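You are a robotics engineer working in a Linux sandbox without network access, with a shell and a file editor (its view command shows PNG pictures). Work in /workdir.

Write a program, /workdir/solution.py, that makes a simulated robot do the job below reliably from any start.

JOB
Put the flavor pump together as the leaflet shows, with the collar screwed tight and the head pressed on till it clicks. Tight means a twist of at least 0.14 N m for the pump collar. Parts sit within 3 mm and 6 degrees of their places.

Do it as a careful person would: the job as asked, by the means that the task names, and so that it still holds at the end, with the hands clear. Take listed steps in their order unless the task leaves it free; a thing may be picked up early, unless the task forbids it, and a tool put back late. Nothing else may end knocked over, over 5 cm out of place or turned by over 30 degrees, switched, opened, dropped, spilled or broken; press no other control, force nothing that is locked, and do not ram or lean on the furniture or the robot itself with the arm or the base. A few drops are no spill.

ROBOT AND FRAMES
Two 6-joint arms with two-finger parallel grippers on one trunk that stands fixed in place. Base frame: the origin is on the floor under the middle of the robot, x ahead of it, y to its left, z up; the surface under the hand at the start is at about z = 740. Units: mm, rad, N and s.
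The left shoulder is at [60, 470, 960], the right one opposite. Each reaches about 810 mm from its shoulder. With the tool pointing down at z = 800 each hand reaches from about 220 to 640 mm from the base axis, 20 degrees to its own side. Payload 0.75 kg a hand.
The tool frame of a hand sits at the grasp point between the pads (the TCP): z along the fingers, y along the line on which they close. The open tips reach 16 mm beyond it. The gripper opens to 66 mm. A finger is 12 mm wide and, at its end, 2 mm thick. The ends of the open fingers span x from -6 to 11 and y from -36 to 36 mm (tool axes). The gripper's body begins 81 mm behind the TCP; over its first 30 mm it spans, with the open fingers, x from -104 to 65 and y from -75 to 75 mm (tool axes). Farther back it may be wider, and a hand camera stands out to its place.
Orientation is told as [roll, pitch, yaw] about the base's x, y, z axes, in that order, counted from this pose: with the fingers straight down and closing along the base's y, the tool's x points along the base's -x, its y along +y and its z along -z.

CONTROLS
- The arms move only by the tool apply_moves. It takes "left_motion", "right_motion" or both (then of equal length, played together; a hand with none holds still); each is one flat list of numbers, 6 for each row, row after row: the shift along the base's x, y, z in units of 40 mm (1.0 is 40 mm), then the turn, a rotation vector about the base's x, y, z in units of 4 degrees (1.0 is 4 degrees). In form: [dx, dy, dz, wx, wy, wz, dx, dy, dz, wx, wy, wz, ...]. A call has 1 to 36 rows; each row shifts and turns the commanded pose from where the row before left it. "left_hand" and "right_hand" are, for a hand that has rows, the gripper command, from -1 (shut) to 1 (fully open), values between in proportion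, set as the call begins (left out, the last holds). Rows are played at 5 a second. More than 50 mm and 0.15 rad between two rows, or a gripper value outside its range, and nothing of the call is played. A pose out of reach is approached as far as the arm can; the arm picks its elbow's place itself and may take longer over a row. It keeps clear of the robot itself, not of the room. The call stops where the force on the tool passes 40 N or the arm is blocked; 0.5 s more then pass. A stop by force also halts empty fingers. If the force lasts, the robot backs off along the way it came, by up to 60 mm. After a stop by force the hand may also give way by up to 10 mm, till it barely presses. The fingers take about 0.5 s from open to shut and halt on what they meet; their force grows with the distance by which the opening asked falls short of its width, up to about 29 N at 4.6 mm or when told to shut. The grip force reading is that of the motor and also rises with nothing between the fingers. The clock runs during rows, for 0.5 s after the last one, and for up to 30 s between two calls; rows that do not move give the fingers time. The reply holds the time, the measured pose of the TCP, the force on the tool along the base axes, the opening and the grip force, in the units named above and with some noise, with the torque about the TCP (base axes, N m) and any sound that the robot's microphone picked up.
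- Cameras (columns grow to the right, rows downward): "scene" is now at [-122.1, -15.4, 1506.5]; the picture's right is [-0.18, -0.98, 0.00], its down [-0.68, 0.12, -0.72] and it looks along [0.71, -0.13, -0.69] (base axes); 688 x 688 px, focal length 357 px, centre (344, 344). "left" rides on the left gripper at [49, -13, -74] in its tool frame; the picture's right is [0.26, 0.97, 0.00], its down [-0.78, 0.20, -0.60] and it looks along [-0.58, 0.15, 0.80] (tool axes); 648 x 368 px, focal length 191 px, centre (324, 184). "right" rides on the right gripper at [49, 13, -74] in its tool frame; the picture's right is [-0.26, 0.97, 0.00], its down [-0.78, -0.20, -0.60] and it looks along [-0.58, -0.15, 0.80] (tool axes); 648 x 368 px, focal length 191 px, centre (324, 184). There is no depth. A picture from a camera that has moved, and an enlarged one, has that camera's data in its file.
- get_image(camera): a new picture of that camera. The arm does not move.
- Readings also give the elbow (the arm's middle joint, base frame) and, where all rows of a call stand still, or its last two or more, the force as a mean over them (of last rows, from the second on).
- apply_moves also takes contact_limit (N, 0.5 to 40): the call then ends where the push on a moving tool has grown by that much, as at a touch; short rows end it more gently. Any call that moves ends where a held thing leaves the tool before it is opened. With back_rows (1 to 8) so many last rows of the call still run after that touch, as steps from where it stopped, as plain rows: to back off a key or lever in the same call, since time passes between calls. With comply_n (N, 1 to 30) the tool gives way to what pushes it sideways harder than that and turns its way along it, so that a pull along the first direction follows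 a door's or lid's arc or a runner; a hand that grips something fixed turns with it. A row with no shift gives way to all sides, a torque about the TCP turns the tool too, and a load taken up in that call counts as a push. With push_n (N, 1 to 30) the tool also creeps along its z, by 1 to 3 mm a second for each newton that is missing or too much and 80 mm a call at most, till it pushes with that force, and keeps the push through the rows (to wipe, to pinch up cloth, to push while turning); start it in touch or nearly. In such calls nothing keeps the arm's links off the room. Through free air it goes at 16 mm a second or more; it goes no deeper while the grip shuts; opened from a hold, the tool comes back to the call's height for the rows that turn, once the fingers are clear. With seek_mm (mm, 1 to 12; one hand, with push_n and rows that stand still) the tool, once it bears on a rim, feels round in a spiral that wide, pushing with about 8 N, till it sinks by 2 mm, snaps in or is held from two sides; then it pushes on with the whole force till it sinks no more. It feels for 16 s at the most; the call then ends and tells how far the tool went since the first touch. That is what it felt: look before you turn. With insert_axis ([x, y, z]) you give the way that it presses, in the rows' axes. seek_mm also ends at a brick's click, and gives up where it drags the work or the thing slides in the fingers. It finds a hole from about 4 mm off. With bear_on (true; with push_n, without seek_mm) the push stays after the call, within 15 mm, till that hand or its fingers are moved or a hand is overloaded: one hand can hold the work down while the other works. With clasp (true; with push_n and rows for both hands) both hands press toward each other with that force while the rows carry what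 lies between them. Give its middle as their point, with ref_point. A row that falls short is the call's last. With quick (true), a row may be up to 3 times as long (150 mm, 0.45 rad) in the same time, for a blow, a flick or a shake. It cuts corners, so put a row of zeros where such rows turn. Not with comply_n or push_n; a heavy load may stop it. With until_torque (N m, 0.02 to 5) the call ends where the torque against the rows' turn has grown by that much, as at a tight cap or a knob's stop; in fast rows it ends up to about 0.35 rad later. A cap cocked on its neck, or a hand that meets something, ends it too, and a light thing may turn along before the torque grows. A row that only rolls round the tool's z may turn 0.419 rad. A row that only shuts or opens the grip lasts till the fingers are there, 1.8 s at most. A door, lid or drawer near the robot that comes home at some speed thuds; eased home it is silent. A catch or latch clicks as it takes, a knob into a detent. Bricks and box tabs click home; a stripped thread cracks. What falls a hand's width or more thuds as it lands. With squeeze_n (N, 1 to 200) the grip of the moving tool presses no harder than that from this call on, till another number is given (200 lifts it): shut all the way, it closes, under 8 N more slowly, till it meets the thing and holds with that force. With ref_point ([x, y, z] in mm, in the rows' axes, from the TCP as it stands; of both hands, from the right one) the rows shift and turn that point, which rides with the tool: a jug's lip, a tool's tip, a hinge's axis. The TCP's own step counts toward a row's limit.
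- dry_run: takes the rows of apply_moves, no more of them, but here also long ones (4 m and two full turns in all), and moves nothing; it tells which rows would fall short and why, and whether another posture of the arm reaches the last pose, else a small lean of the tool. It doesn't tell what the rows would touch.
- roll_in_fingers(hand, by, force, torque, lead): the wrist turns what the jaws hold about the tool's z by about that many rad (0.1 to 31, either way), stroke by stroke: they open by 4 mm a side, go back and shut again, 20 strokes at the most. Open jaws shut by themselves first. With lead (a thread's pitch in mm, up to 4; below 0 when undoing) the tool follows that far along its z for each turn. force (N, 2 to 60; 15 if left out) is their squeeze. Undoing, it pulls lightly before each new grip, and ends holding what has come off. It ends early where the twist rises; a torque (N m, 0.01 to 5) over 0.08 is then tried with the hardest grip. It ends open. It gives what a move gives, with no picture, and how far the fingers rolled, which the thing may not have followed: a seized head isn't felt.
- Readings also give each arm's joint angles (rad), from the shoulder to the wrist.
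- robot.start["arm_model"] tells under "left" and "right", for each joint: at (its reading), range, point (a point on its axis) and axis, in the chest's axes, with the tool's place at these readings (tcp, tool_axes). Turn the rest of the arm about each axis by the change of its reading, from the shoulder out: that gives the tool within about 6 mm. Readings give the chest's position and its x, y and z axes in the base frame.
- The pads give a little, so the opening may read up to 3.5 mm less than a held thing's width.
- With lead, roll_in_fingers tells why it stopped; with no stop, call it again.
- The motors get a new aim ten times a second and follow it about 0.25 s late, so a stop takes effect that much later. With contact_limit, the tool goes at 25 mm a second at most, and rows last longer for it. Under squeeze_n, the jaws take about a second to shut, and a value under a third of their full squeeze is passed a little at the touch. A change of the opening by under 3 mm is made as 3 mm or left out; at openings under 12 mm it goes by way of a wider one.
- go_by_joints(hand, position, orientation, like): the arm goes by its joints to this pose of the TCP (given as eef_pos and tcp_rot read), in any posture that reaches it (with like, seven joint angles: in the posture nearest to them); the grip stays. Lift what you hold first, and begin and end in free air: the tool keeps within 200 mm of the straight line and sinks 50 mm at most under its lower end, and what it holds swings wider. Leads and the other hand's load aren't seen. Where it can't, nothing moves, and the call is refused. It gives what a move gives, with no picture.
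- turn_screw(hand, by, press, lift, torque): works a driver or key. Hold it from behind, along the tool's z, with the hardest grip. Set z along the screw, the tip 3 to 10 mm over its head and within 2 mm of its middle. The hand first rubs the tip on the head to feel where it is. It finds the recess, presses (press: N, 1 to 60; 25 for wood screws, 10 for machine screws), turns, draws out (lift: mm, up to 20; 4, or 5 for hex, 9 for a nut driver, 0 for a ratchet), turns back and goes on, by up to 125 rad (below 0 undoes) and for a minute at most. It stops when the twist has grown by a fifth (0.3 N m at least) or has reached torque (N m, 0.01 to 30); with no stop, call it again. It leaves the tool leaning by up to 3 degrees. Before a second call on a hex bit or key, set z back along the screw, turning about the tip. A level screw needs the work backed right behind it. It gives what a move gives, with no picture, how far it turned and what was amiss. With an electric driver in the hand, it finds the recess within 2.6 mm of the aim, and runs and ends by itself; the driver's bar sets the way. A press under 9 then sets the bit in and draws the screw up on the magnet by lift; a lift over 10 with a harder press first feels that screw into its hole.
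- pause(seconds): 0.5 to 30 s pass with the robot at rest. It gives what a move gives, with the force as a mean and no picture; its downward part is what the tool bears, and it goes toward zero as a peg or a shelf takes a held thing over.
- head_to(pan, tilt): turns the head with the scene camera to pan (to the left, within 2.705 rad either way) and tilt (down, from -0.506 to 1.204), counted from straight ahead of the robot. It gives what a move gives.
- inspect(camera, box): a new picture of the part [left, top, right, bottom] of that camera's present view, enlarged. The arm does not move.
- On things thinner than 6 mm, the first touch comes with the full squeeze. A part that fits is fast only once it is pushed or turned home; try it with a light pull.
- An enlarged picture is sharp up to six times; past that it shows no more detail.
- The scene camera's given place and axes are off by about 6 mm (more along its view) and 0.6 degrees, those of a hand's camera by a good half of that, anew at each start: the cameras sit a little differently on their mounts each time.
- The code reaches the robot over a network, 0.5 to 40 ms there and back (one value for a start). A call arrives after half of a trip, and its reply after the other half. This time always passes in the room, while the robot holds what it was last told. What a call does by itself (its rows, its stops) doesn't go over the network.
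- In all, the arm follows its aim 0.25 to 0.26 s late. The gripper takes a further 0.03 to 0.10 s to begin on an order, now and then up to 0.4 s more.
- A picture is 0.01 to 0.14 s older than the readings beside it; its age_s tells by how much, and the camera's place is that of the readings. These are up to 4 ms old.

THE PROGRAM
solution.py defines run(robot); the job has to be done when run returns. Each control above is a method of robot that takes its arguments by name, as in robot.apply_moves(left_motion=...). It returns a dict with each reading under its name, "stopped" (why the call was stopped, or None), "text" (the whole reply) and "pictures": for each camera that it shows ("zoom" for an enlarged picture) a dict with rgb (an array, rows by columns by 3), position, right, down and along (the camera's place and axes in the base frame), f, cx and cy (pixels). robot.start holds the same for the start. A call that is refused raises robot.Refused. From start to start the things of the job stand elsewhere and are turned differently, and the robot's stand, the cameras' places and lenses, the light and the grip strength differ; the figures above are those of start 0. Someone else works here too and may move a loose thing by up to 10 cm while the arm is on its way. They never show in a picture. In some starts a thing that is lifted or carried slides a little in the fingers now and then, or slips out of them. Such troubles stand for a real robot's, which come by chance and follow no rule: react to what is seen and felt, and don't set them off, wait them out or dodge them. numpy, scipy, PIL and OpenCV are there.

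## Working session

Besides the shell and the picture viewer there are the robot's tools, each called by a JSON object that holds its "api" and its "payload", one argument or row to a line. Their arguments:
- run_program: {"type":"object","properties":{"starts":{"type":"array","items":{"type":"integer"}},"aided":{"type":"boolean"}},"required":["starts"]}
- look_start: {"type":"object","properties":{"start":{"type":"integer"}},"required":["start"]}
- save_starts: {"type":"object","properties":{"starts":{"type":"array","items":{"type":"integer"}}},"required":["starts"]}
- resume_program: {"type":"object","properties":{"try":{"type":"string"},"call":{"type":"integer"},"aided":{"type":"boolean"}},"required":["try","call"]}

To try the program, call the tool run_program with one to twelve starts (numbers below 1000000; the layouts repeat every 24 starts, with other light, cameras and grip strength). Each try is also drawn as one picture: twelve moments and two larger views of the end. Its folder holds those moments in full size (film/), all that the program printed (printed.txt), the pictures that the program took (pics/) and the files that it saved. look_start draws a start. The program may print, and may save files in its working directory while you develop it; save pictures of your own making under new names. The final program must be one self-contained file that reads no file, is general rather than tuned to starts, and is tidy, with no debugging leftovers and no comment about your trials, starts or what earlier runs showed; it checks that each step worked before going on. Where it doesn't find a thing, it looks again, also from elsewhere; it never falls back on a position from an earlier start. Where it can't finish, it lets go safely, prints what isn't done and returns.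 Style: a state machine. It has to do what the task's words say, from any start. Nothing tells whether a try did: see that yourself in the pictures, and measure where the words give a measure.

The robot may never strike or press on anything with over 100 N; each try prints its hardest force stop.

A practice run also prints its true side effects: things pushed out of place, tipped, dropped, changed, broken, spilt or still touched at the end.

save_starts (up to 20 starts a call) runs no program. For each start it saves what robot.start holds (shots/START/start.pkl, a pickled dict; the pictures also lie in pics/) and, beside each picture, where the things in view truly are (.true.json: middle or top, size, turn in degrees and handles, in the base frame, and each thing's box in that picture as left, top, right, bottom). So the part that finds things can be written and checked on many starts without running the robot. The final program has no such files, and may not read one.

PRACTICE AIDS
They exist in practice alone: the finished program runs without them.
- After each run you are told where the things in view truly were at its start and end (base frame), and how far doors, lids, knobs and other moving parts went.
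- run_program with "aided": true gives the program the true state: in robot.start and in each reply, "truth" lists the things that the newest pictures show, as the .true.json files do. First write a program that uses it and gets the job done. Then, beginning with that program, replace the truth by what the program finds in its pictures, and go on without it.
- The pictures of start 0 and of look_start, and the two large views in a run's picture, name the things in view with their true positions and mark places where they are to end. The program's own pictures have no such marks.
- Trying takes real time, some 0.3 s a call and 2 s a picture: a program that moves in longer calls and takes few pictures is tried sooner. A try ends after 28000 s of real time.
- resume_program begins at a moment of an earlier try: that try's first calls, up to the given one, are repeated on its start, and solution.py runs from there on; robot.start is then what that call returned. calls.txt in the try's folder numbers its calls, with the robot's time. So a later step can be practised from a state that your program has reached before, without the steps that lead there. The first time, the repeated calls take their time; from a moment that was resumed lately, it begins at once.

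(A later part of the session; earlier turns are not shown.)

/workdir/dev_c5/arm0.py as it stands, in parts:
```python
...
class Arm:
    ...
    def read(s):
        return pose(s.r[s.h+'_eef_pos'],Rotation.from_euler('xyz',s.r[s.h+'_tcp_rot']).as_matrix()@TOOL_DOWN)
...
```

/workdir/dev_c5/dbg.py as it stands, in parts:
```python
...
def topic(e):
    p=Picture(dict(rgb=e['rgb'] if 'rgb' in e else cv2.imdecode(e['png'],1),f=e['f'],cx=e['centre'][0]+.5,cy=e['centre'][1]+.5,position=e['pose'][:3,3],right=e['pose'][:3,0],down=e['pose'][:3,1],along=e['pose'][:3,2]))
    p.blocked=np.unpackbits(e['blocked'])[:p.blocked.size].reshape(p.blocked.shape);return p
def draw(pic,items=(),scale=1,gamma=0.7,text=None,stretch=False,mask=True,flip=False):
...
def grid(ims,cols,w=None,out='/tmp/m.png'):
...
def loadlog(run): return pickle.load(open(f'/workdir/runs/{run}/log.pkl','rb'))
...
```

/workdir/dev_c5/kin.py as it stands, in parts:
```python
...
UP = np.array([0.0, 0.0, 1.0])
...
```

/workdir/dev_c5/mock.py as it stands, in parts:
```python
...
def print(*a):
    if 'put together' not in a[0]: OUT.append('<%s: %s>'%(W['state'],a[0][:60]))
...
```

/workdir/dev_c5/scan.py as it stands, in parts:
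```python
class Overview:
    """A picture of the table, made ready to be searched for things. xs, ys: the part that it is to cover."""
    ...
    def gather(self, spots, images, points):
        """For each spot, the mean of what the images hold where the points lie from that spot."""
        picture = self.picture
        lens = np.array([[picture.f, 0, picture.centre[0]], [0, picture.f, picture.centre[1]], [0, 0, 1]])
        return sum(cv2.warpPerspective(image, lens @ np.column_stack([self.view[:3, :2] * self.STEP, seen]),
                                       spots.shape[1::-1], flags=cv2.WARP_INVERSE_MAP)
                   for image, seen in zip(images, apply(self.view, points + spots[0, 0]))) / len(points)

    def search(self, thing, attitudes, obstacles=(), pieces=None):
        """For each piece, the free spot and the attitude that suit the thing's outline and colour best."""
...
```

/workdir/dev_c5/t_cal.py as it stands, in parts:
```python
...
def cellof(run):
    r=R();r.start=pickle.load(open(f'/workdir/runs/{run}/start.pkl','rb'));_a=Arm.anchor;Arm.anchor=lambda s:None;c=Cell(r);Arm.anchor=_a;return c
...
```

{"api": "run_program", "payload": {
  "starts": [72,73,74,75,76,77,78,79,80,81,82,83],
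  "aided": true
}}

```text
start 72: the program ran to its end; ended at 1420 s after 909 calls; force stops 0; side effects: none; picture: runs/028_start72/film.png
truly, at the start (base frame, mm): pump stand middle [537.0, 1.0, 755.0], turned -89.0 degrees; square pump jar middle [621.0, 121.0, 792.0], turned -82.0 degrees; pump barrel middle [565.0, -218.0, 801.0], turned -62.0 degrees; return spring middle [589.0, -262.0, 781.0], turned -62.0 degrees; pump plunger middle [610.0, -302.0, 800.0], turned -62.0 degrees; dose ring middle [406.0, -75.0, 747.0], turned -78.0 degrees; dosing cup middle [458.0, 155.0, 766.0], turned -104.0 degrees; pump collar middle [538.0, 179.0, 757.0], turned -117.0 degrees; pump head middle [383.0, -293.0, 754.0], turned -10.0 degrees; drying block middle [598.0, -280.0, 757.0], turned -62.0 degrees
truly, at the end (base frame, mm): pump stand middle [537.0, 1.0, 755.0], turned -89.0 degrees; square pump jar middle [579.0, 2.0, 800.0], turned -89.0 degrees; pump barrel middle [579.0, 2.0, 814.0], turned -127.0 degrees; return spring middle [578.0, 3.0, 830.0], turned 21.0 degrees; pump plunger middle [579.0, 3.0, 886.0], turned -105.0 degrees; dose ring middle [579.0, 2.0, 880.0], turned -158.0 degrees; dosing cup middle [502.0, 0.0, 786.0], turned -74.0 degrees; pump collar middle [579.0, 2.0, 856.0], turned -76.0 degrees; pump head middle [546.0, 2.0, 922.0], turned -89.0 degrees; hub cap middle [468.0, 445.0, 748.0], turned -90.0 degrees; wing nut middle [463.0, 515.0, 750.0], turned -20.0 degrees; crank grip middle [543.0, 460.0, 760.0], turned -90.0 degrees; wing nut middle [463.0, 590.0, 750.0], turned -70.0 degrees; churn crank middle [545.0, 562.0, 754.0], turned -85.0 degrees; drying block middle [599.0, -281.0, 757.0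], turned -61.0 degrees; churn bridge middle [628.0, 515.0, 746.0], turned -93.0 degrees
The pump is put together.

start 73: the program ran to its end; ended at 1508 s after 1036 calls; force stops 0; side effects: none; picture: runs/028_start73/film.png
truly, at the start (base frame, mm): pump stand middle [500.0, -46.0, 755.0], turned -112.0 degrees; square pump jar middle [580.0, 109.0, 792.0], turned -79.0 degrees; pump barrel middle [572.0, -201.0, 801.0], turned -59.0 degrees; return spring middle [598.0, -244.0, 781.0], turned -59.0 degrees; pump plunger middle [621.0, -282.0, 800.0], turned -59.0 degrees; dose ring middle [347.0, -132.0, 747.0], turned -117.0 degrees; dosing cup middle [490.0, 105.0, 766.0], turned -90.0 degrees; pump collar middle [547.0, 199.0, 757.0], turned -126.0 degrees; pump head middle [419.0, -275.0, 754.0], turned 6.0 degrees; drying block middle [608.0, -261.0, 757.0], turned -59.0 degrees
truly, at the end (base frame, mm): pump stand middle [499.0, -47.0, 755.0], turned -113.0 degrees; square pump jar middle [538.0, -63.0, 800.0], turned -114.0 degrees; pump barrel middle [538.0, -63.0, 814.0], turned -13.0 degrees; pump plunger middle [537.0, -63.0, 886.0], turned -13.0 degrees; dose ring middle [538.0, -64.0, 880.0], turned 160.0 degrees; dosing cup middle [468.0, -33.0, 786.0], turned -153.0 degrees; pump collar middle [538.0, -63.0, 856.0], turned 150.0 degrees; pump head middle [506.0, -50.0, 922.0], turned -113.0 degrees; hub cap middle [468.0, 445.0, 748.0], turned -90.0 degrees; wing nut middle [463.0, 515.0, 750.0], turned -20.0 degrees; crank grip middle [543.0, 460.0, 760.0], turned -90.0 degrees; wing nut middle [463.0, 590.0, 750.0], turned -70.0 degrees; churn crank middle [545.0, 562.0, 754.0], turned -85.0 degrees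; drying block middle [608.0, -261.0, 757.0], turned -59.0 degrees; churn bridge middle [628.0, 515.0, 746.0], turned -93.0 degrees
Setback: the jar isn't where it was
Setback: the left arm was stopped
The pump is put together.

start 74: the program ran to its end; ended at 1543 s after 1062 calls; force stops 0; side effects: none; picture: runs/028_start74/film.png
truly, at the start (base frame, mm): pump stand middle [526.0, -78.0, 755.0], turned -77.0 degrees; square pump jar middle [647.0, 117.0, 792.0], turned -85.0 degrees; pump barrel middle [608.0, -201.0, 801.0], turned -93.0 degrees; return spring middle [605.0, -251.0, 781.0], turned -93.0 degrees; pump plunger middle [602.0, -296.0, 800.0], turned -93.0 degrees; dose ring middle [366.0, -107.0, 747.0], turned -75.0 degrees; dosing cup middle [393.0, 70.0, 766.0], turned -63.0 degrees; pump collar middle [471.0, 123.0, 757.0], turned -104.0 degrees; pump head middle [482.0, -353.0, 754.0], turned -4.0 degrees; drying block middle [604.0, -271.0, 757.0], turned -93.0 degrees
truly, at the end (base frame, mm): pump stand middle [526.0, -78.0, 755.0], turned -78.0 degrees; square pump jar middle [567.0, -69.0, 800.0], turned -168.0 degrees; pump barrel middle [567.0, -69.0, 814.0], turned -67.0 degrees; valve ball middle [568.0, -69.0, 803.0], turned -165.0 degrees; return spring middle [567.0, -69.0, 830.0], turned -37.0 degrees; pump plunger middle [566.0, -69.0, 886.0], turned -26.0 degrees; dose ring middle [567.0, -69.0, 880.0], turned -12.0 degrees; dosing cup middle [492.0, -85.0, 786.0], turned -111.0 degrees; pump collar middle [567.0, -69.0, 856.0], turned -33.0 degrees; pump head middle [533.0, -77.0, 922.0], turned -78.0 degrees; hub cap middle [468.0, 445.0, 748.0], turned -90.0 degrees; wing nut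 middle [463.0, 515.0, 750.0], turned -20.0 degrees; crank grip middle [543.0, 460.0, 760.0], turned -90.0 degrees; wing nut middle [463.0, 590.0, 750.0], turned -70.0 degrees; churn crank middle [545.0, 562.0, 754.0], turned -85.0 degrees; drying block middle [604.0, -271.0, 757.0], turned -93.0 degrees
Setback: the jar isn't where it was
The pump is put together.

start 75: the program ran to its end; ended at 1464 s after 1020 calls; force stops 0; side effects: none; picture: runs/028_start75/film.png
truly, at the start (base frame, mm): pump stand middle [530.0, -44.0, 755.0], turned -124.0 degrees; square pump jar middle [638.0, 116.0, 792.0], turned -91.0 degrees; pump barrel middle [617.0, -198.0, 801.0], turned -103.0 degrees; return spring middle [606.0, -247.0, 781.0], turned -103.0 degrees; pump plunger middle [596.0, -291.0, 800.0], turned -103.0 degrees; dose ring middle [493.0, -231.0, 747.0], turned -59.0 degrees; dosing cup middle [469.0, 156.0, 766.0], turned -65.0 degrees; pump collar middle [562.0, 195.0, 757.0], turned -80.0 degrees; pump head middle [365.0, -222.0, 754.0], turned -17.0 degrees; drying block middle [601.0, -266.0, 757.0], turned -103.0 degrees
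truly, at the end (base frame, mm): pump stand middle [530.0, -44.0, 755.0], turned -124.0 degrees; square pump jar middle [565.0, -67.0, 800.0], turned -125.0 degrees; pump barrel middle [565.0, -67.0, 814.0], turned -126.0 degrees; valve ball middle [566.0, -67.0, 803.0], turned -101.0 degrees; return spring middle [565.0, -67.0, 830.0], turned -46.0 degrees; pump plunger middle [565.0, -66.0, 886.0], turned -139.0 degrees; dose ring middle [565.0, -67.0, 880.0], turned -115.0 degrees; dosing cup middle [502.0, -24.0, 786.0], turned -29.0 degrees; pump collar middle [565.0, -67.0, 856.0], turned -86.0 degrees; pump head middle [538.0, -48.0, 923.0], turned -124.0 degrees; hub cap middle [468.0, 445.0, 748.0], turned -90.0 degrees; wing nut middle [463.0, 515.0, 750.0], turned -20.0 degrees; crank grip middle [543.0, 460.0, 760.0], turned -90.0 degrees; wing nut middle [463.0, 590.0, 750.0], turned -70.0 degrees; churn crank middle [545.0, 562.0, 754.0], turned -85.0 degrees; drying block middle [600.0, -267.0, 757.0], turned -102.0 degrees
The pump is put together.

start 76: the program ran to its end; ended at 1428 s after 962 calls; force stops 0; side effects: none; picture: runs/028_start76/film.png
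truly, at the start (base frame, mm): pump stand middle [505.0, -16.0, 755.0], turned -60.0 degrees; square pump jar middle [624.0, 132.0, 792.0], turned -64.0 degrees; pump barrel middle [618.0, -237.0, 801.0], turned -109.0 degrees; return spring middle [601.0, -284.0, 781.0], turned -109.0 degrees; pump plunger middle [586.0, -326.0, 800.0], turned -109.0 degrees; dose ring middle [565.0, -157.0, 747.0], turned -115.0 degrees; dosing cup middle [434.0, 162.0, 766.0], turned -111.0 degrees; pump collar middle [495.0, 251.0, 757.0], turned -74.0 degrees; pump head middle [352.0, -268.0, 754.0], turned -5.0 degrees; drying block middle [595.0, -303.0, 757.0], turned -109.0 degrees; hub cap middle [468.0, 445.0, 748.0], turned -90.0 degrees
truly, at the end (base frame, mm): pump stand middle [505.0, -16.0, 755.0], turned -60.0 degrees; square pump jar middle [541.0, 5.0, 800.0], turned -61.0 degrees; pump barrel middle [541.0, 6.0, 814.0], turned -129.0 degrees; pump plunger middle [541.0, 6.0, 886.0], turned -117.0 degrees; dose ring middle [541.0, 6.0, 880.0], turned -71.0 degrees; dosing cup middle [475.0, -34.0, 786.0], turned -176.0 degrees; pump collar middle [541.0, 5.0, 856.0], turned -7.0 degrees; pump head middle [512.0, -11.0, 923.0], turned -60.0 degrees; hub cap middle [468.0, 445.0, 748.0], turned -90.0 degrees; wing nut middle [463.0, 515.0, 750.0], turned -20.0 degrees; crank grip middle [543.0, 460.0, 760.0], turned -90.0 degrees; wing nut middle [463.0, 590.0, 750.0], turned -70.0 degrees; drying block middle [595.0, -302.0, 757.0], turned -109.0 degrees; churn crank middle [545.0, 562.0, 754.0], turned -85.0 degrees; churn bridge middle [628.0, 515.0, 746.0], turned -93.0 degrees
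The pump is put together.

start 77: the program ran to its end; ended at 1499 s after 1005 calls; force stops 0; side effects: none; picture: runs/028_start77/film.png
truly, at the start (base frame, mm): pump stand middle [523.0, -63.0, 755.0], turned -65.0 degrees; square pump jar middle [561.0, 103.0, 792.0], turned -85.0 degrees; pump barrel middle [601.0, -198.0, 801.0], turned -106.0 degrees; return spring middle [587.0, -246.0, 781.0], turned -106.0 degrees; pump plunger middle [574.0, -289.0, 800.0], turned -106.0 degrees; dose ring middle [463.0, -180.0, 747.0], turned -127.0 degrees; dosing cup middle [476.0, 189.0, 766.0], turned -64.0 degrees; pump collar middle [508.0, 266.0, 757.0], turned -116.0 degrees; pump head middle [455.0, -277.0, 754.0], turned -33.0 degrees; drying block middle [581.0, -265.0, 757.0], turned -106.0 degrees; hub cap middle [468.0, 445.0, 748.0], turned -90.0 degrees
truly, at the end (base frame, mm): pump stand middle [523.0, -63.0, 755.0], turned -65.0 degrees; square pump jar middle [561.0, -46.0, 800.0], turned -67.0 degrees; pump barrel middle [560.0, -45.0, 814.0], turned -127.0 degrees; pump plunger middle [560.0, -46.0, 886.0], turned -41.0 degrees; dose ring middle [560.0, -46.0, 880.0], turned -75.0 degrees; dosing cup middle [491.0, -78.0, 786.0], turned -156.0 degrees; pump collar middle [561.0, -46.0, 856.0], turned -82.0 degrees; pump head middle [530.0, -60.0, 924.0], turned -64.0 degrees; hub cap middle [468.0, 445.0, 748.0], turned -90.0 degrees; wing nut middle [463.0, 515.0, 750.0], turned -20.0 degrees; crank grip middle [543.0, 460.0, 760.0], turned -90.0 degrees; wing nut middle [463.0, 590.0, 750.0], turned -70.0 degrees; drying block middle [578.0, -266.0, 757.0], turned -106.0 degrees; churn crank middle [545.0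, 562.0, 754.0], turned -85.0 degrees; churn bridge middle [628.0, 515.0, 746.0], turned -93.0 degrees; churn tub middle [513.0, 750.0, 828.0], turned -90.0 degrees
Setback: the cup isn't where it was
The pump is put together.

start 78: the program ran to its end; ended at 714 s after 319 calls; force stops 0; side effects: none; picture: runs/028_start78/film.png
truly, at the start (base frame, mm): pump stand middle [502.0, -62.0, 755.0], turned -75.0 degrees; square pump jar middle [580.0, 80.0, 792.0], turned -77.0 degrees; pump barrel middle [572.0, -224.0, 801.0], turned -94.0 degrees; return spring middle [568.0, -274.0, 781.0], turned -94.0 degrees; pump plunger middle [565.0, -319.0, 800.0], turned -94.0 degrees; dose ring middle [402.0, -190.0, 747.0], turned -87.0 degrees; dosing cup middle [360.0, 42.0, 766.0], turned -77.0 degrees; pump collar middle [542.0, 237.0, 757.0], turned -124.0 degrees; pump head middle [429.0, -300.0, 754.0], turned -29.0 degrees; drying block middle [567.0, -294.0, 757.0], turned -94.0 degrees
truly, at the end (base frame, mm): pump stand middle [502.0, -62.0, 755.0], turned -75.0 degrees; square pump jar middle [499.0, 100.0, 768.0], turned -169.0 degrees; pump barrel middle [572.0, -224.0, 801.0], turned -94.0 degrees; return spring middle [568.0, -274.0, 781.0], turned -94.0 degrees; pump plunger middle [565.0, -319.0, 800.0], turned -94.0 degrees; dose ring middle [402.0, -190.0, 747.0], turned -87.0 degrees; dosing cup middle [360.0, 42.0, 766.0], turned -77.0 degrees; pump collar middle [542.0, 237.0, 757.0], turned -124.0 degrees; pump head middle [429.0, -300.0, 754.0], turned -29.0 degrees; hub cap middle [468.0, 445.0, 748.0], turned -90.0 degrees; wing nut middle [463.0, 515.0, 750.0], turned -20.0 degrees; crank grip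 middle [543.0, 460.0, 760.0], turned -90.0 degrees; drying block middle [567.0, -294.0, 757.0], turned -94.0 degrees; wing nut middle [463.0, 590.0, 750.0], turned -70.0 degrees; churn crank middle [545.0, 562.0, 754.0], turned -85.0 degrees; churn bridge middle [628.0, 515.0, 746.0], turned -93.0 degrees
Setback: the left arm was stopped
Setback: the jar isn't in its place
Setback: the jar isn't in its place
Setback: the jar isn't in its place
Setback: the jar isn't in its place
Setback: the jar isn't in its place
Setback: the jar isn't in its place
Setback: the jar isn't in its place
Not done: jar into the square pocket; barrel into the jar; ball into the barrel; spring into the barrel; plunger into the barrel; collar screwed on; dose ring onto the stem; cup into the round pocket; head pressed on

start 79: the program ran to its end; ended at 1382 s after 953 calls; force stops 0; side effects: none; picture: runs/028_start79/film.png
truly, at the start (base frame, mm): pump stand middle [496.0, -33.0, 755.0], turned -96.0 degrees; square pump jar middle [563.0, 93.0, 792.0], turned -94.0 degrees; pump barrel middle [566.0, -229.0, 801.0], turned -71.0 degrees; return spring middle [582.0, -276.0, 781.0], turned -71.0 degrees; pump plunger middle [597.0, -319.0, 800.0], turned -71.0 degrees; dose ring middle [458.0, -163.0, 747.0], turned -130.0 degrees; dosing cup middle [386.0, 80.0, 766.0], turned -83.0 degrees; pump collar middle [474.0, 91.0, 757.0], turned -90.0 degrees; pump head middle [365.0, -308.0, 754.0], turned -22.0 degrees; drying block middle [589.0, -295.0, 757.0], turned -71.0 degrees
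truly, at the end (base frame, mm): pump stand middle [496.0, -34.0, 755.0], turned -96.0 degrees; square pump jar middle [538.0, -38.0, 800.0], turned -97.0 degrees; pump barrel middle [538.0, -38.0, 814.0], turned -74.0 degrees; pump plunger middle [537.0, -37.0, 886.0], turned -75.0 degrees; dose ring middle [538.0, -38.0, 880.0], turned 161.0 degrees; dosing cup middle [461.0, -29.0, 786.0], turned -129.0 degrees; pump collar middle [538.0, -38.0, 856.0], turned -52.0 degrees; pump head middle [504.0, -33.0, 922.0], turned -97.0 degrees; hub cap middle [468.0, 445.0, 748.0], turned -90.0 degrees; wing nut middle [463.0, 515.0, 750.0], turned -20.0 degrees; crank grip middle [543.0, 460.0, 760.0], turned -90.0 degrees; wing nut middle [463.0, 590.0, 750.0], turned -70.0 degrees; drying block middle [587.0, -295.0, 757.0], turned -72.0 degrees; churn crank middle [545.0, 562.0, 754.0], turned -85.0 degrees; churn bridge middle [628.0, 515.0, 746.0], turned -93.0 degrees
The pump is put together.

start 80: the program ran to its end; ended at 1468 s after 1022 calls; force stops 0; side effects: none; picture: runs/028_start80/film.png
truly, at the start (base frame, mm): pump stand middle [516.0, -20.0, 755.0], turned -119.0 degrees; square pump jar middle [643.0, 123.0, 792.0], turned -62.0 degrees; pump barrel middle [570.0, -224.0, 801.0], turned -68.0 degrees; return spring middle [589.0, -270.0, 781.0], turned -68.0 degrees; pump plunger middle [606.0, -312.0, 800.0], turned -68.0 degrees; dose ring middle [374.0, -107.0, 747.0], turned -90.0 degrees; dosing cup middle [518.0, 143.0, 766.0], turned -108.0 degrees; pump collar middle [547.0, 243.0, 757.0], turned -75.0 degrees; pump head middle [371.0, -303.0, 754.0], turned 10.0 degrees; drying block middle [596.0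, -289.0, 757.0], turned -68.0 degrees
truly, at the end (base frame, mm): pump stand middle [516.0, -20.0, 755.0], turned -119.0 degrees; square pump jar middle [553.0, -40.0, 800.0], turned -121.0 degrees; pump barrel middle [553.0, -41.0, 814.0], turned -22.0 degrees; pump plunger middle [552.0, -40.0, 886.0], turned -14.0 degrees; dose ring middle [552.0, -40.0, 880.0], turned -21.0 degrees; dosing cup middle [485.0, -2.0, 786.0], turned -86.0 degrees; pump collar middle [553.0, -40.0, 856.0], turned -36.0 degrees; pump head middle [523.0, -23.0, 922.0], turned -120.0 degrees; hub cap middle [468.0, 445.0, 748.0], turned -90.0 degrees; wing nut middle [463.0, 515.0, 750.0], turned -20.0 degrees; crank grip middle [543.0, 460.0, 760.0], turned -90.0 degrees; wing nut middle [463.0, 590.0, 750.0], turned -70.0 degrees; churn crank middle [545.0, 562.0, 754.0], turned -85.0 degrees; drying block middle [597.0, -289.0, 757.0], turned -68.0 degrees; churn bridge middle [628.0, 515.0, 746.0], turned -93.0 degrees; churn tub middle [513.0, 750.0, 828.0], turned -90.0 degrees
The pump is put together.

start 81: the program ran to its end; ended at 1560 s after 1025 calls; force stops 0; side effects: none; picture: runs/028_start81/film.png
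truly, at the start (base frame, mm): pump stand middle [569.0, -60.0, 755.0], turned -82.0 degrees; square pump jar middle [477.0, 62.0, 792.0], turned -99.0 degrees; pump barrel middle [563.0, -200.0, 801.0], turned -81.0 degrees; return spring middle [570.0, -249.0, 781.0], turned -81.0 degrees; pump plunger middle [577.0, -294.0, 800.0], turned -81.0 degrees; dose ring middle [468.0, -157.0, 747.0], turned -127.0 degrees; dosing cup middle [381.0, 34.0, 766.0], turned -68.0 degrees; pump collar middle [573.0, 93.0, 757.0], turned -125.0 degrees; pump head middle [491.0, -357.0, 754.0], turned 5.0 degrees; drying block middle [573.0, -269.0, 757.0], turned -81.0 degrees
truly, at the end (base frame, mm): pump stand middle [569.0, -60.0, 755.0], turned -82.0 degrees; square pump jar middle [611.0, -54.0, 800.0], turned -84.0 degrees; pump barrel middle [611.0, -54.0, 814.0], turned -45.0 degrees; pump plunger middle [610.0, -55.0, 886.0], turned -18.0 degrees; dose ring middle [610.0, -55.0, 880.0], turned -59.0 degrees; dosing cup middle [535.0, -64.0, 786.0], turned -68.0 degrees; pump collar middle [611.0, -54.0, 856.0], turned -58.0 degrees; pump head middle [576.0, -60.0, 922.0], turned -82.0 degrees; hub cap middle [468.0, 445.0, 748.0], turned -90.0 degrees; wing nut middle [463.0, 515.0, 750.0], turned -20.0 degrees; crank grip middle [543.0, 460.0, 760.0], turned -90.0 degrees; wing nut middle [463.0, 590.0, 750.0], turned -70.0 degrees; drying block middle [574.0, -271.0, 757.0], turned -81.0 degrees; churn crank middle [545.0, 562.0, 754.0], turned -85.0 degrees; churn bridge middle [628.0, 515.0, 746.0], turned -93.0 degrees
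The pump is put together.

start 82: the program ran to its end; ended at 1355 s after 939 calls; force stops 0; side effects: none; picture: runs/028_start82/film.png
truly, at the start (base frame, mm): pump stand middle [477.0, -46.0, 755.0], turned -91.0 degrees; square pump jar middle [641.0, 66.0, 792.0], turned -74.0 degrees; pump barrel middle [673.0, -198.0, 801.0], turned -118.0 degrees; return spring middle [649.0, -242.0, 781.0], turned -118.0 degrees; pump plunger middle [629.0, -282.0, 800.0], turned -118.0 degrees; dose ring middle [523.0, -166.0, 747.0], turned -71.0 degrees; dosing cup middle [445.0, 143.0, 766.0], turned -93.0 degrees; pump collar middle [503.0, 236.0, 757.0], turned -114.0 degrees; pump head middle [358.0, -240.0, 754.0], turned -40.0 degrees; drying block middle [640.0, -260.0, 757.0], turned -118.0 degrees
truly, at the end (base frame, mm): pump stand middle [477.0, -46.0, 755.0], turned -91.0 degrees; square pump jar middle [519.0, -47.0, 800.0], turned -93.0 degrees; pump barrel middle [519.0, -47.0, 814.0], turned -95.0 degrees; valve ball middle [520.0, -47.0, 803.0], turned -38.0 degrees; return spring middle [518.0, -47.0, 830.0], turned -27.0 degrees; pump plunger middle [519.0, -46.0, 886.0], turned -81.0 degrees; dose ring middle [519.0, -46.0, 880.0], turned -113.0 degrees; dosing cup middle [443.0, -46.0, 786.0], turned -155.0 degrees; pump collar middle [519.0, -47.0, 856.0], turned -57.0 degrees; pump head middle [486.0, -46.0, 923.0], turned -91.0 degrees; hub cap middle [468.0, 445.0, 748.0], turned -90.0 degrees; wing nut middle [463.0, 515.0, 750.0], turned -20.0 degrees; crank grip middle [543.0, 460.0, 760.0], turned -90.0 degrees; wing nut middle [463.0, 590.0, 750.0], turned -70.0 degrees; churn crank middle [545.0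, 562.0, 754.0], turned -85.0 degrees; churn bridge middle [628.0, 515.0, 746.0], turned -93.0 degrees
Setback: the cup isn't where it was
The pump is put together.

start 83: the program ran to its end; ended at 1581 s after 1046 calls; force stops 0; side effects: none; picture: runs/028_start83/film.png
truly, at the start (base frame, mm): pump stand middle [563.0, -48.0, 755.0], turned -66.0 degrees; square pump jar middle [669.0, 111.0, 792.0], turned -50.0 degrees; pump barrel middle [568.0, -197.0, 801.0], turned -59.0 degrees; return spring middle [594.0, -240.0, 781.0], turned -59.0 degrees; pump plunger middle [617.0, -279.0, 800.0], turned -59.0 degrees; dose ring middle [397.0, -82.0, 747.0], turned -123.0 degrees; dosing cup middle [482.0, 180.0, 766.0], turned -68.0 degrees; pump collar middle [661.0, 208.0, 757.0], turned -76.0 degrees; pump head middle [424.0, -331.0, 754.0], turned -15.0 degrees; hub cap middle [468.0, 445.0, 748.0], turned -90.0 degrees
truly, at the end (base frame, mm): pump stand middle [563.0, -48.0, 755.0], turned -66.0 degrees; square pump jar middle [602.0, -32.0, 800.0], turned -68.0 degrees; pump barrel middle [601.0, -31.0, 814.0], turned -75.0 degrees; pump plunger middle [601.0, -32.0, 886.0], turned -91.0 degrees; dose ring middle [601.0, -31.0, 880.0], turned 148.0 degrees; dosing cup middle [532.0, -63.0, 786.0], turned -145.0 degrees; pump collar middle [602.0, -32.0, 856.0], turned -123.0 degrees; pump head middle [570.0, -44.0, 923.0], turned -67.0 degrees; hub cap middle [468.0, 445.0, 748.0], turned -90.0 degrees; wing nut middle [463.0, 515.0, 750.0], turned -20.0 degrees; crank grip middle [543.0, 460.0, 760.0], turned -90.0 degrees; wing nut middle [463.0, 590.0, 750.0], turned -70.0 degrees; churn crank middle [545.0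, 562.0, 754.0], turned -85.0 degrees; drying block middle [606.0, -257.0, 757.0], turned -59.0 degrees; churn bridge middle [628.0, 515.0, 746.0], turned -93.0 degrees
The pump is put together.
```

```bash
cd /workdir; for s in 73 74 77 78 82; do echo "== $s"; grep -B7 -A7 "Setback" runs/028_start$s/say.txt | cut -c1-170 | head -48; done; grep -h "stop \|heard" runs/028_start*/say.txt | cut -c1-40 | sed 's/call.*//' | sort | uniq -c
```

```text
== 73
CALIBRATE jar call 2 t 1 cpu 0
  calibrated 8 [0.17 0.18 0.27 0.28 0.26 0.12 0.36 0.43] [-3.79  2.12] 1.74
SURVEY jar call 28 t 70 cpu 6
PICK jar call 31 t 70 cpu 11
  plan left 7.42 50.0 
    0 jar [0.24] [-11.5  -3.2  -3.9  -0.1   0.    1.2]
!! Setback: the jar isn't where it was
RECOVER jar call 35 t 86 cpu 12
SURVEY jar call 37 t 88 cpu 12
  found jar 1.88 [579.51  58.37 740.  ] 12.65
PICK jar call 41 t 95 cpu 13
  plan left 7.6 50.0 
    1 jar [0.54] [-0.7 -0.2  0.4  0.1  0.1 -1. ]
    2 jar [0.55 0.49] [-0.3 -0.3  0.2  0.1  0.1 -0.1]
  gripped [ 0.73 -0.01 -0.25] 34.6
  stop left stopped in row 8 (left hand): the held thing left the tool; the commanded pose is now the measured one  [573.34  57.9  882.88] 0.0
!! Setback: the left arm was stopped
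RECOVER jar call 75 t 138 cpu 14
SURVEY jar call 78 t 142 cpu 14
PICK jar call 83 t 151 cpu 16
  plan left 7.35 50.0 
    3 jar [0.56] [-1.  -0.1  0.5  0.1  0.1 -0.8]
    4 jar [0.54 0.48] [-0.7  0.   0.1  0.2 -0.   0.2]
  gripped [ 0.21  0.49 -0.61] 34.6
== 74
  gripped [ 0.22 -0.02 -0.79] 35.6
SET_DOWN jar call 65 t 121 cpu 16
    2 jar [0.49] [-0.6  0.2  1.3  0.1 -1.3 -1.1]
SURVEY jar call 79 t 144 cpu 16
PICK jar call 83 t 151 cpu 17
  plan right 1.74 35.0 
    3 jar [0.15] [ 0.1 10.5  1.   0.4  0.4 -1.2]
!! Setback: the jar isn't where it was
RECOVER jar call 87 t 161 cpu 18
SURVEY jar call 90 t 164 cpu 18
  found jar 1.92 [294.85  62.65 740.  ] 10.89
PICK jar call 94 t 170 cpu 20
  plan right 1.65 35.0 
    4 jar [0.55] [ 0.1 -2.2  2.5  0.1  0.3  0.9]
    5 jar [0.54 0.52] [-0.   0.2  0.   0.   0.2  0. ]
== 77
    69 ring [0.67 0.76 0.61 0.68] [ 0.4  0.3  0.9 -0.5  0.1 -0. ] [ 0.1  0.1 -0.   0.   0.   0. ]
  seated [0.29 0.19 0.97] [-0.54  0.06  0.  ]
   truth dose ring [561.0, -45.0, 880.0] [873.0, 887.0] -74.0 0 @ 865
SURVEY cup call 865 t 1280 cpu 54
PICK cup call 870 t 1291 cpu 54
  plan left 6.73 45.0 
    70 cup [0.09] [18.2  5.9 -1.2 -0.1  0.3  0. ]
!! Setback: the cup isn't where it was
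RECOVER cup call 875 t 1303 cpu 55
SURVEY cup call 877 t 1305 cpu 55
  found cup 1.33 [401.77 196.09 740.  ] 0.0
PICK cup call 882 t 1314 cpu 56
  plan left 7.12 50.0 
    71 cup [0.67] [-3.2 -3.7  0.9 -0.4  0.1  0. ]
    72 cup [0.66 0.71] [-0.2 -0.2  0.4 -0.5  0.2  0. ]
== 78
PICK jar call 31 t 71 cpu 11
  plan left 6.99 50.0 
    0 jar [0.54] [-2.7 -0.3  0.4 -0.1 -0.4  1.4]
    1 jar [0.56 0.46] [-0.3  0.4  0.4 -0.2 -0.4 -0.3]
  gripped [ 0.36  0.92 -1.38] 34.6
INSERT jar call 68 t 123 cpu 12
  stop left stopped in row 12 (left hand): the held thing left the tool; the commanded pose is now the measured one  [550.67  -6.98 904.25] 0.0
!! Setback: the left arm was stopped
RECOVER jar call 70 t 128 cpu 12
SURVEY jar call 73 t 131 cpu 12
CHECK jar call 98 t 189 cpu 18
    3 jar [0.13 0.77 0.14 0.75] [  4.   -1.  -15.5  -2.4  -0.2   0.3] [-0.8 -0.6  0.5  0.1  0.   0.1]
!! Setback: the jar isn't in its place
   truth jar [499.0, 100.0, 768.0] [740.0, 796.0] -169.0 90 @ 105
RECOVER jar call 105 t 208 cpu 18
SURVEY jar call 107 t 210 cpu 18
CHECK jar call 134 t 273 cpu 24
    5 jar [0.1  0.77 0.12 0.75] [-0.4 -3.  -0.6  0.6 -0.3 -0.5] [ 0.3 -0.1  0.2  0.  -0.   0. ]
!! Setback: the jar isn't in its place
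   truth jar [499.0, 100.0, 768.0] [740.0, 796.0] -169.0 90 @ 140
RECOVER jar call 140 t 290 cpu 25
SURVEY jar call 142 t 292 cpu 25
CHECK jar call 169 t 355 cpu 30
    7 jar [0.13 0.77 0.14 0.73] [-0.2 -2.3 -0.4  2.   0.8 -0.2] [-0.1  0.1 -0.1  0.  -0.   0.1]
!! Setback: the jar isn't in its place
   truth jar [499.0, 100.0, 768.0] [740.0, 796.0] -169.0 90 @ 175
RECOVER jar call 175 t 372 cpu 31
SURVEY jar call 177 t 374 cpu 31
CHECK jar call 204 t 437 cpu 36
    9 jar [0.12 0.77 0.13 0.76] [-0.3 -3.1  1.2  2.1 -0.4 -0.5] [ 0.5  0.1  0.1  0.1 -0.  -0. ]
!! Setback: the jar isn't in its place
   truth jar [499.0, 100.0, 768.0] [740.0, 796.0] -169.0 90 @ 210
RECOVER jar call 210 t 454 cpu 37
SURVEY jar call 212 t 456 cpu 37
CHECK jar call 239 t 519 cpu 42
    11 jar [0.1  0.77 0.12 0.75] [-0.2 -2.4  0.3  1.4  0.2  0.1] [-0.3 -0.3 -0.   0.1 -0.1  0. ]
!! Setback: the jar isn't in its place
   truth jar [499.0, 100.0, 768.0] [740.0, 796.0] -169.0 90 @ 245
RECOVER jar call 245 t 536 cpu 43
SURVEY jar call 247 t 538 cpu 43
CHECK jar call 274 t 601 cpu 48
    13 jar [0.09 0.78 0.12 0.74] [ 0.4 -2.7 -0.5  1.3  0.8  0.1] [-0.1  0.   0.1  0.  -0.  -0. ]
!! Setback: the jar isn't in its place
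   truth jar [499.0, 100.0, 768.0] [740.0, 796.0] -169.0 90 @ 280
RECOVER jar call 280 t 618 cpu 49
SURVEY jar call 282 t 620 cpu 49
CHECK jar call 309 t 683 cpu 54
    15 jar [0.09 0.78 0.14 0.74] [-1.  -2.5  0.7  1.3 -0.6 -0.2] [-0.  -0.1  0.1  0.  -0.  -0. ]
== 82
  seated [0.01 0.32 1.39] [-0.34 -0.21  0.  ]
   truth dose ring [520.0, -47.0, 880.0] [873.0, 887.0] -114.0 0 @ 777
SURVEY cup call 777 t 1123 cpu 43
PICK cup call 782 t 1132 cpu 44
  plan left 2.0 30.0 
    66 cup [0.72] [-2.  -0.8  1.4  0.1 -0.3 -0. ]
    67 cup [0.72 0.1 ] [ 0.4  0.2  0.4  0.1 -0.2 -0. ]
!! Setback: the cup isn't where it was
RECOVER cup call 789 t 1145 cpu 45
SURVEY cup call 792 t 1148 cpu 45
  found cup 1.35 [510.83 204.73 740.  ] 0.0
PICK cup call 796 t 1155 cpu 46
  plan left 1.91 30.0 
    68 cup [0.68] [-2.5 -1.2  1.9  0.1 -0.2  0. ]
    69 cup [0.68 0.73] [-0.2 -0.2  0.2  0.1 -0.1 -0. ]
     11    heard: snap 
      1   stop left stopped in row 12 (left hand
      1   stop left stopped in row 8 (left hand)
```

```bash
cd /workdir/dev; cat kin.py | sed -n 1,62p; cat > /tmp/a.py <<'E'
exec(open('/workdir/dev/dbg.py').read())
ims=[]
for s,n in ((48,'dose ring'),(52,'dose ring'),(50,'dose ring'),(49,'ball'),(52,'ball'),(48,'ball'),(57,'spring'),(48,'cup')):
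    L=loadlog(f'027_start{s}')['log']
    for e in L:
        if e['tag']=='close' and e['name']==n: ims.append(draw(topic(e),flip=True,text=f'{s} {n}'));break
grid(ims,4,460)
E
python3 /tmp/a.py
```

```text
import numpy as np
from scipy.spatial.transform import Rotation

UP = np.array([0.0, 0.0, 1.0])
TOOL_DOWN = np.diag([-1.0, 1.0, -1.0])


def turn(vector):
    return Rotation.from_rotvec(vector).as_matrix()


def turn_of(matrix):
    return Rotation.from_matrix(matrix).as_rotvec()


def about(axis, angle):
    c, s = np.cos(angle), np.sin(angle)
    i, j = (axis + 1) % 3, (axis + 2) % 3
    m = np.eye(3)
    m[i, i], m[i, j], m[j, i], m[j, j] = c, -s, s, c
    return m


def pose(point, axes=None):
    m = np.eye(4)
    m[:3, 3] = point
    if axes is not None:
        m[:3, :3] = axes
    return m


def inv(m):
    return pose(-m[:3, :3].T @ m[:3, 3], m[:3, :3].T)


def shifted(m, shift):
    return pose(m[:3, 3] + shift, m[:3, :3])


def between(a, b):
    """Shift and rotation vector, in base axes, that take pose a to pose b."""
    return np.append(b[:3, 3] - a[:3, 3], turn_of(b[:3, :3] @ a[:3, :3].T))


def spun(angle):
    return pose(np.zeros(3), about(2, angle))


def yaw_of(m):
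    return np.arctan2(m[1, 0] - m[0, 1], m[0, 0] + m[1, 1])


def upright(m):
    return pose(m[:3, 3], about(2, yaw_of(m)))


def apply(m, points):
    return np.asarray(points) @ m[:3, :3].T + m[:3, 3]


def wrap(angle, period=2 * np.pi):
    return (angle + period / 2) % period - period / 2
```

View /tmp/m.png

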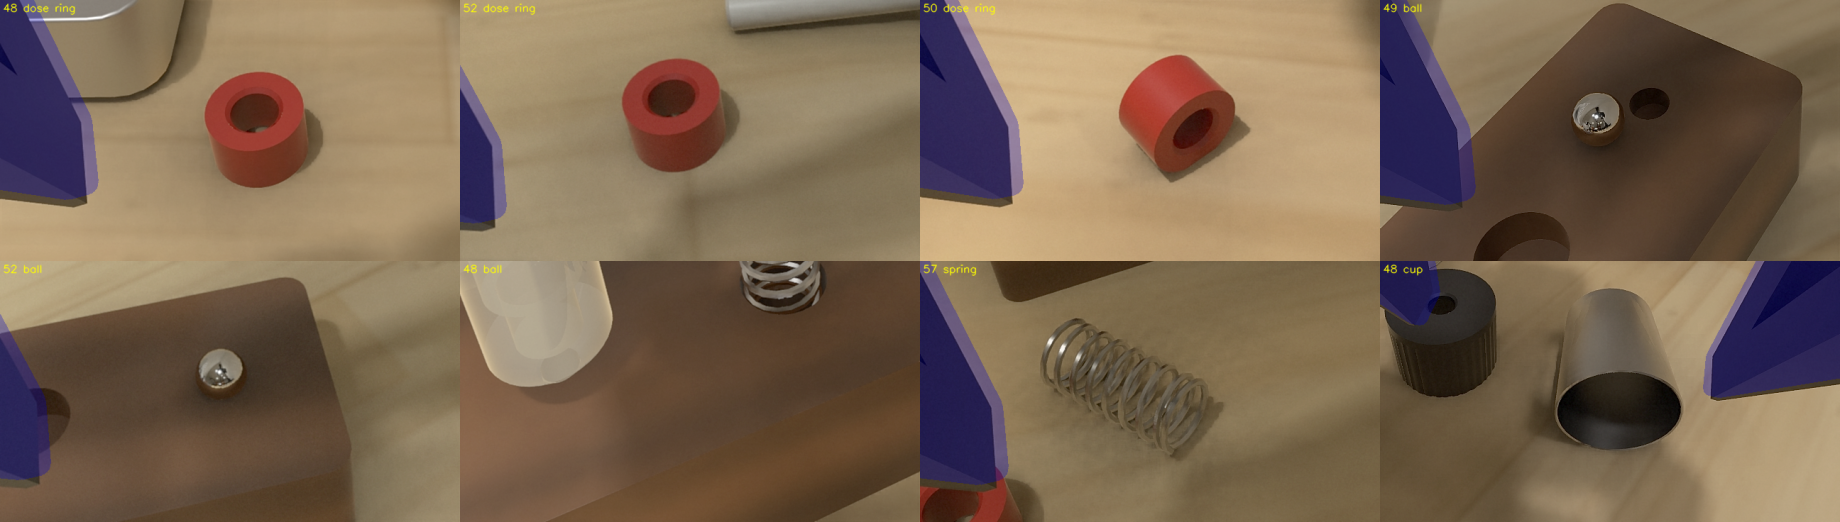

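```bash
cd /workdir/dev; cat > t_blob.py <<'E'
exec(open('/workdir/dev/dbg.py').read());exec(open('/workdir/dev/t_cal.py').read())
def suspects(view,earlier,thing):
    mean,spread=np.float32(thing.tint)
    colour=view.open/(1+(((view.tint-mean)/spread)**2).sum(2)/3)
    d=np.linalg.norm(cv2.GaussianBlur(view.picture.tone-earlier.picture.tone,(0,0),1.0)*[1,2.5,2.5],axis=2)
    ch=np.clip(d/0.08-0.7,0,1).astype(np.float32)
    px=view.picture.f/1000*thing.shape.radius
    return cv2.GaussianBlur(colour*ch,(0,0),0.3*px),ch
if __name__=='__main__':
  ims=[]
  for s in (48,49,50,52,55,57):
    L=loadlog(f'027_start{s}')['log'];c=cellof(f'027_start{s}')
    ov=[e for e in L if e['tag']=='overview' and len(e['args'])==2];sets=[ov[i:i+3] for i in range(0,len(ov),3)]
    drops=[l for l in open(f'/workdir/runs/027_start{s}/say.txt').read().split('\n')]
    for i,l in enumerate(drops):
        m=re.match(r'\s+drop (.*?) 0\.',l)
        if not m: continue
        t=next(t for t in c.things if t.name==m[1]);tl=next(x for x in drops[i:] if 'truth' in x);call=int(tl.split('@')[1]);tr=np.array(eval(re.search(r'\[.*?\]',tl)[0]))
        if s==55 and call==268: continue
        k=next(j for j,z in enumerate(sets) if z[-1]['call']>=call)
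        found=[]
        for a,b in zip(sets[k],sets[k-1]):
            va,vb=(Overview(topic(e),*e['args']) for e in (a,b));sc,ch=suspects(va,vb,t)
            spots=va.spots(*a['args']);g=va.gather(spots,[sc],UP[None]*20)
            for _ in range(3):
                p=spots.reshape(-1,3)[g.argmax()];found.append((g.max(),p));g=g*(np.linalg.norm(spots-p,axis=2)>t.shape.radius+15)
        found.sort(key=lambda f:-f[0])
        print(s,t.name,tr,' | '.join('%.2f %d,%d'%(v,*(p-tr)[:2]) for v,p in found[:4]))
E
cat t_cal.py; python3 t_blob.py
```

```text
exec(open('/workdir/dev/dbg.py').read())
def filepic(f):
    j=json.load(open(f[:-4]+'.json'));j=j.get('camera',j)
    return Picture(dict(j,rgb=np.array(Image.open(f).convert('RGB'))))
class R:
    class Refused(Exception): pass
def cellof(run):
    r=R();r.start=pickle.load(open(f'/workdir/runs/{run}/start.pkl','rb'));_a=Arm.anchor;Arm.anchor=lambda s:None;c=Cell(r);Arm.anchor=_a;return c
def calpics(run,k=0):
    L=loadlog(run);calls=[l.split() for l in open(f'/workdir/runs/{run}/calls.txt')];gi=[int(c[0]) for c in calls if c[3]=='get_image'][8*k:8*k+8]
    fs=[f for f in sorted(glob.glob(f'/workdir/runs/{run}/pics/*.png')) if re.search('_(left|right)',f) and '000_' not in f][8*k:8*k+8];out=[]
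    for n,f in zip(gi,fs):
        p=filepic(f);pl=[x for x in L['plays'] if x['n']<n][-1];p.joints=pl['q'];p.side=pl['side'];assert p.side in f;out.append(p)
    return out
48 jar [552. 172. 796.] 0.63 38,11 | 0.30 101,-37 | 0.17 23,-67 | 0.17 128,-74
48 barrel [ 565. -218.  801.] 0.03 67,-51 | 0.01 136,-30 | 0.00 -5,-45 | 0.00 -152,563
48 ball [ 641. -218.  746.] 0.87 -15,-6 | 0.75 -42,-33 | 0.61 -51,-6 | 0.07 -150,353
48 plunger [ 684. -114.  747.] 0.36 -10,-13 | 0.23 -1,-38 | 0.14 -43,29 | 0.09 32,-46
48 dose ring [441. -81. 747.] 0.73 -16,-4 | 0.13 -43,5 | 0.04 -70,-4 | 0.01 -52,-203
48 cup [432. 175. 761.] 0.89 5,2 | 0.51 53,-13 | 0.45 -37,-25 | 0.03 158,-77
48 head [ 401. -318.  754.] 0.49 0,25 | 0.17 -18,-38 | 0.05 -48,70 | 0.00 87,516
49 jar [501. 136. 768.] 0.65 -1,11 | 0.42 74,-16 | 0.39 38,-38 | 0.22 -43,-38
49 barrel [ 432. -271.  754.] 0.48 -10,-22 | 0.14 215,44 | 0.12 -7,50 | 0.01 -79,631
49 ball [ 641. -308.  780.] 0.88 21,-9 | 0.81 -12,60 | 0.59 -33,63 | 0.22 -78,148
49 spring [ 434. -164.  759.] 0.77 -6,0 | 0.72 -6,4 | 0.28 192,-90 | 0.07 159,-75
49 plunger [ 670. -139.  747.] 0.32 -5,12 | 0.17 -26,-13 | 0.13 -53,-12 | 0.06 10,-166
49 dose ring [ 413. -170.  747.] 0.71 -15,3 | 0.66 -12,10 | 0.12 -75,43 | 0.02 12,-6
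49 head [ 420. -230.  751.] 0.37 20,-9 | 0.18 -43,9 | 0.12 38,-72 | 0.00 152,482
50 jar [529. 186. 777.] 0.50 37,-27 | 0.36 -11,36 | 0.24 169,-66 | 0.19 160,-88
50 barrel [ 598. -150.  795.] 0.49 64,-20 | 0.42 58,-10 | 0.21 -8,-11 | 0.15 -14,-10
50 ball [ 944. -592.  746.] 0.39 -333,332 | 0.37 -324,236 | 0.29 -333,293 | 0.02 -546,654
50 spring [ 495. -260.  749.] 0.73 -7,0 | 0.28 137,-9 | 0.22 -43,-6 | 0.00 -97,322
50 plunger [ 723. -246.  747.] 0.37 -10,-5 | 0.08 -67,-80 | 0.08 -25,46 | 0.00 -325,308
50 collar [455. 110. 757.] 0.76 3,-8 | 0.75 6,-12 | 0.18 39,16 | 0.10 -39,-12
50 dose ring [372. -77. 750.] 0.72 -7,1 | 0.13 -16,-29 | 0.03 50,449 | 0.01 155,452
50 cup [362.  25. 766.] 0.61 15,-2 | 0.54 48,46 | 0.44 39,65 | 0.34 -33,-17
50 head [ 484. -303.  754.] 0.43 25,7 | 0.16 -35,-20 | 0.12 -29,49 | 0.00 -17,401
52 jar [533. 153. 777.] 0.62 39,-6 | 0.35 -36,21 | 0.25 120,-3 | 0.18 42,-55
52 barrel [ 635. -109.  754.] 0.43 3,18 | 0.15 -9,-43 | 0.13 72,-154 | 0.10 -27,-48
52 ball [ 571. -369.  776.] 0.68 58,82 | 0.62 22,-8 | 0.24 28,25 | 0.02 -140,293
52 spring [ 600. -261.  793.] 0.70 38,-14 | 0.25 17,-77 | 0.24 5,1 | 0.00 -94,516
52 plunger [ 589. -176.  747.] 0.27 -11,3 | 0.26 -11,16 | 0.08 58,-177 | 0.04 10,-153
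52 collar [500. 251. 757.] 0.28 27,7 | 0.14 -18,13 | 0.05 -3,-29 | 0.01 135,-529
52 dose ring [ 560. -124.  747.] 0.71 -12,6 | 0.14 3,-27 | 0.14 6,-28 | 0.10 -24,-28
52 cup [373. 167. 761.] 0.89 16,1 | 0.50 67,1 | 0.47 -35,4 | 0.02 262,-445
52 head [ 403. -276.  754.] 0.48 7,31 | 0.15 -11,-32 | 0.08 -59,37 | 0.00 4,612
55 jar [560.  95. 792.] 0.12 42,3 | 0.11 51,13 | 0.08 -30,4 | 0.08 -156,250
55 barrel [ 565. -228.  801.] 0.07 73,-101 | 0.05 34,-41 | 0.03 -14,13 | 0.01 -101,320
55 ball [ 641. -529.  746.] 0.46 -27,248 | 0.45 -30,278 | 0.38 0,161 | 0.20 -183,612
55 plunger [ 630. -203.  747.] 0.24 -7,30 | 0.17 -4,43 | 0.08 35,-126 | 0.07 -10,-69
55 collar [465. 108. 757.] 0.74 8,15 | 0.34 2,-10 | 0.24 -31,-6 | 0.13 41,-15
57 jar [430. -31. 768.] 0.65 -2,24 | 0.22 -98,93 | 0.21 82,121 | 0.20 67,63
57 barrel [ 643. -148.  754.] 0.43 10,9 | 0.36 16,-4 | 0.15 -56,-4 | 0.14 -62,6
57 ball [ 594. -327.  780.] 0.85 20,-5 | 0.69 -10,79 | 0.62 14,19 | 0.37 -22,419
57 spring [ 486. -213.  749.] 0.77 -19,4 | 0.34 119,-92 | 0.31 119,-44 | 0.13 65,303
57 plunger [ 578. -298.  800.] 0.13 39,-13 | 0.03 -9,396 | 0.03 -39,-16 | 0.03 -24,394
57 collar [508.  99. 757.] 0.78 4,15 | 0.75 7,-1 | 0.24 -38,3 | 0.20 -38,-1
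57 dose ring [ 460. -177.  747.] 0.77 -14,10 | 0.55 -14,17 | 0.10 10,25 | 0.09 10,32
57 head [ 383. -349.  754.] 0.44 -27,20 | 0.13 27,-19 | 0.13 126,457 | 0.10 126,447
```

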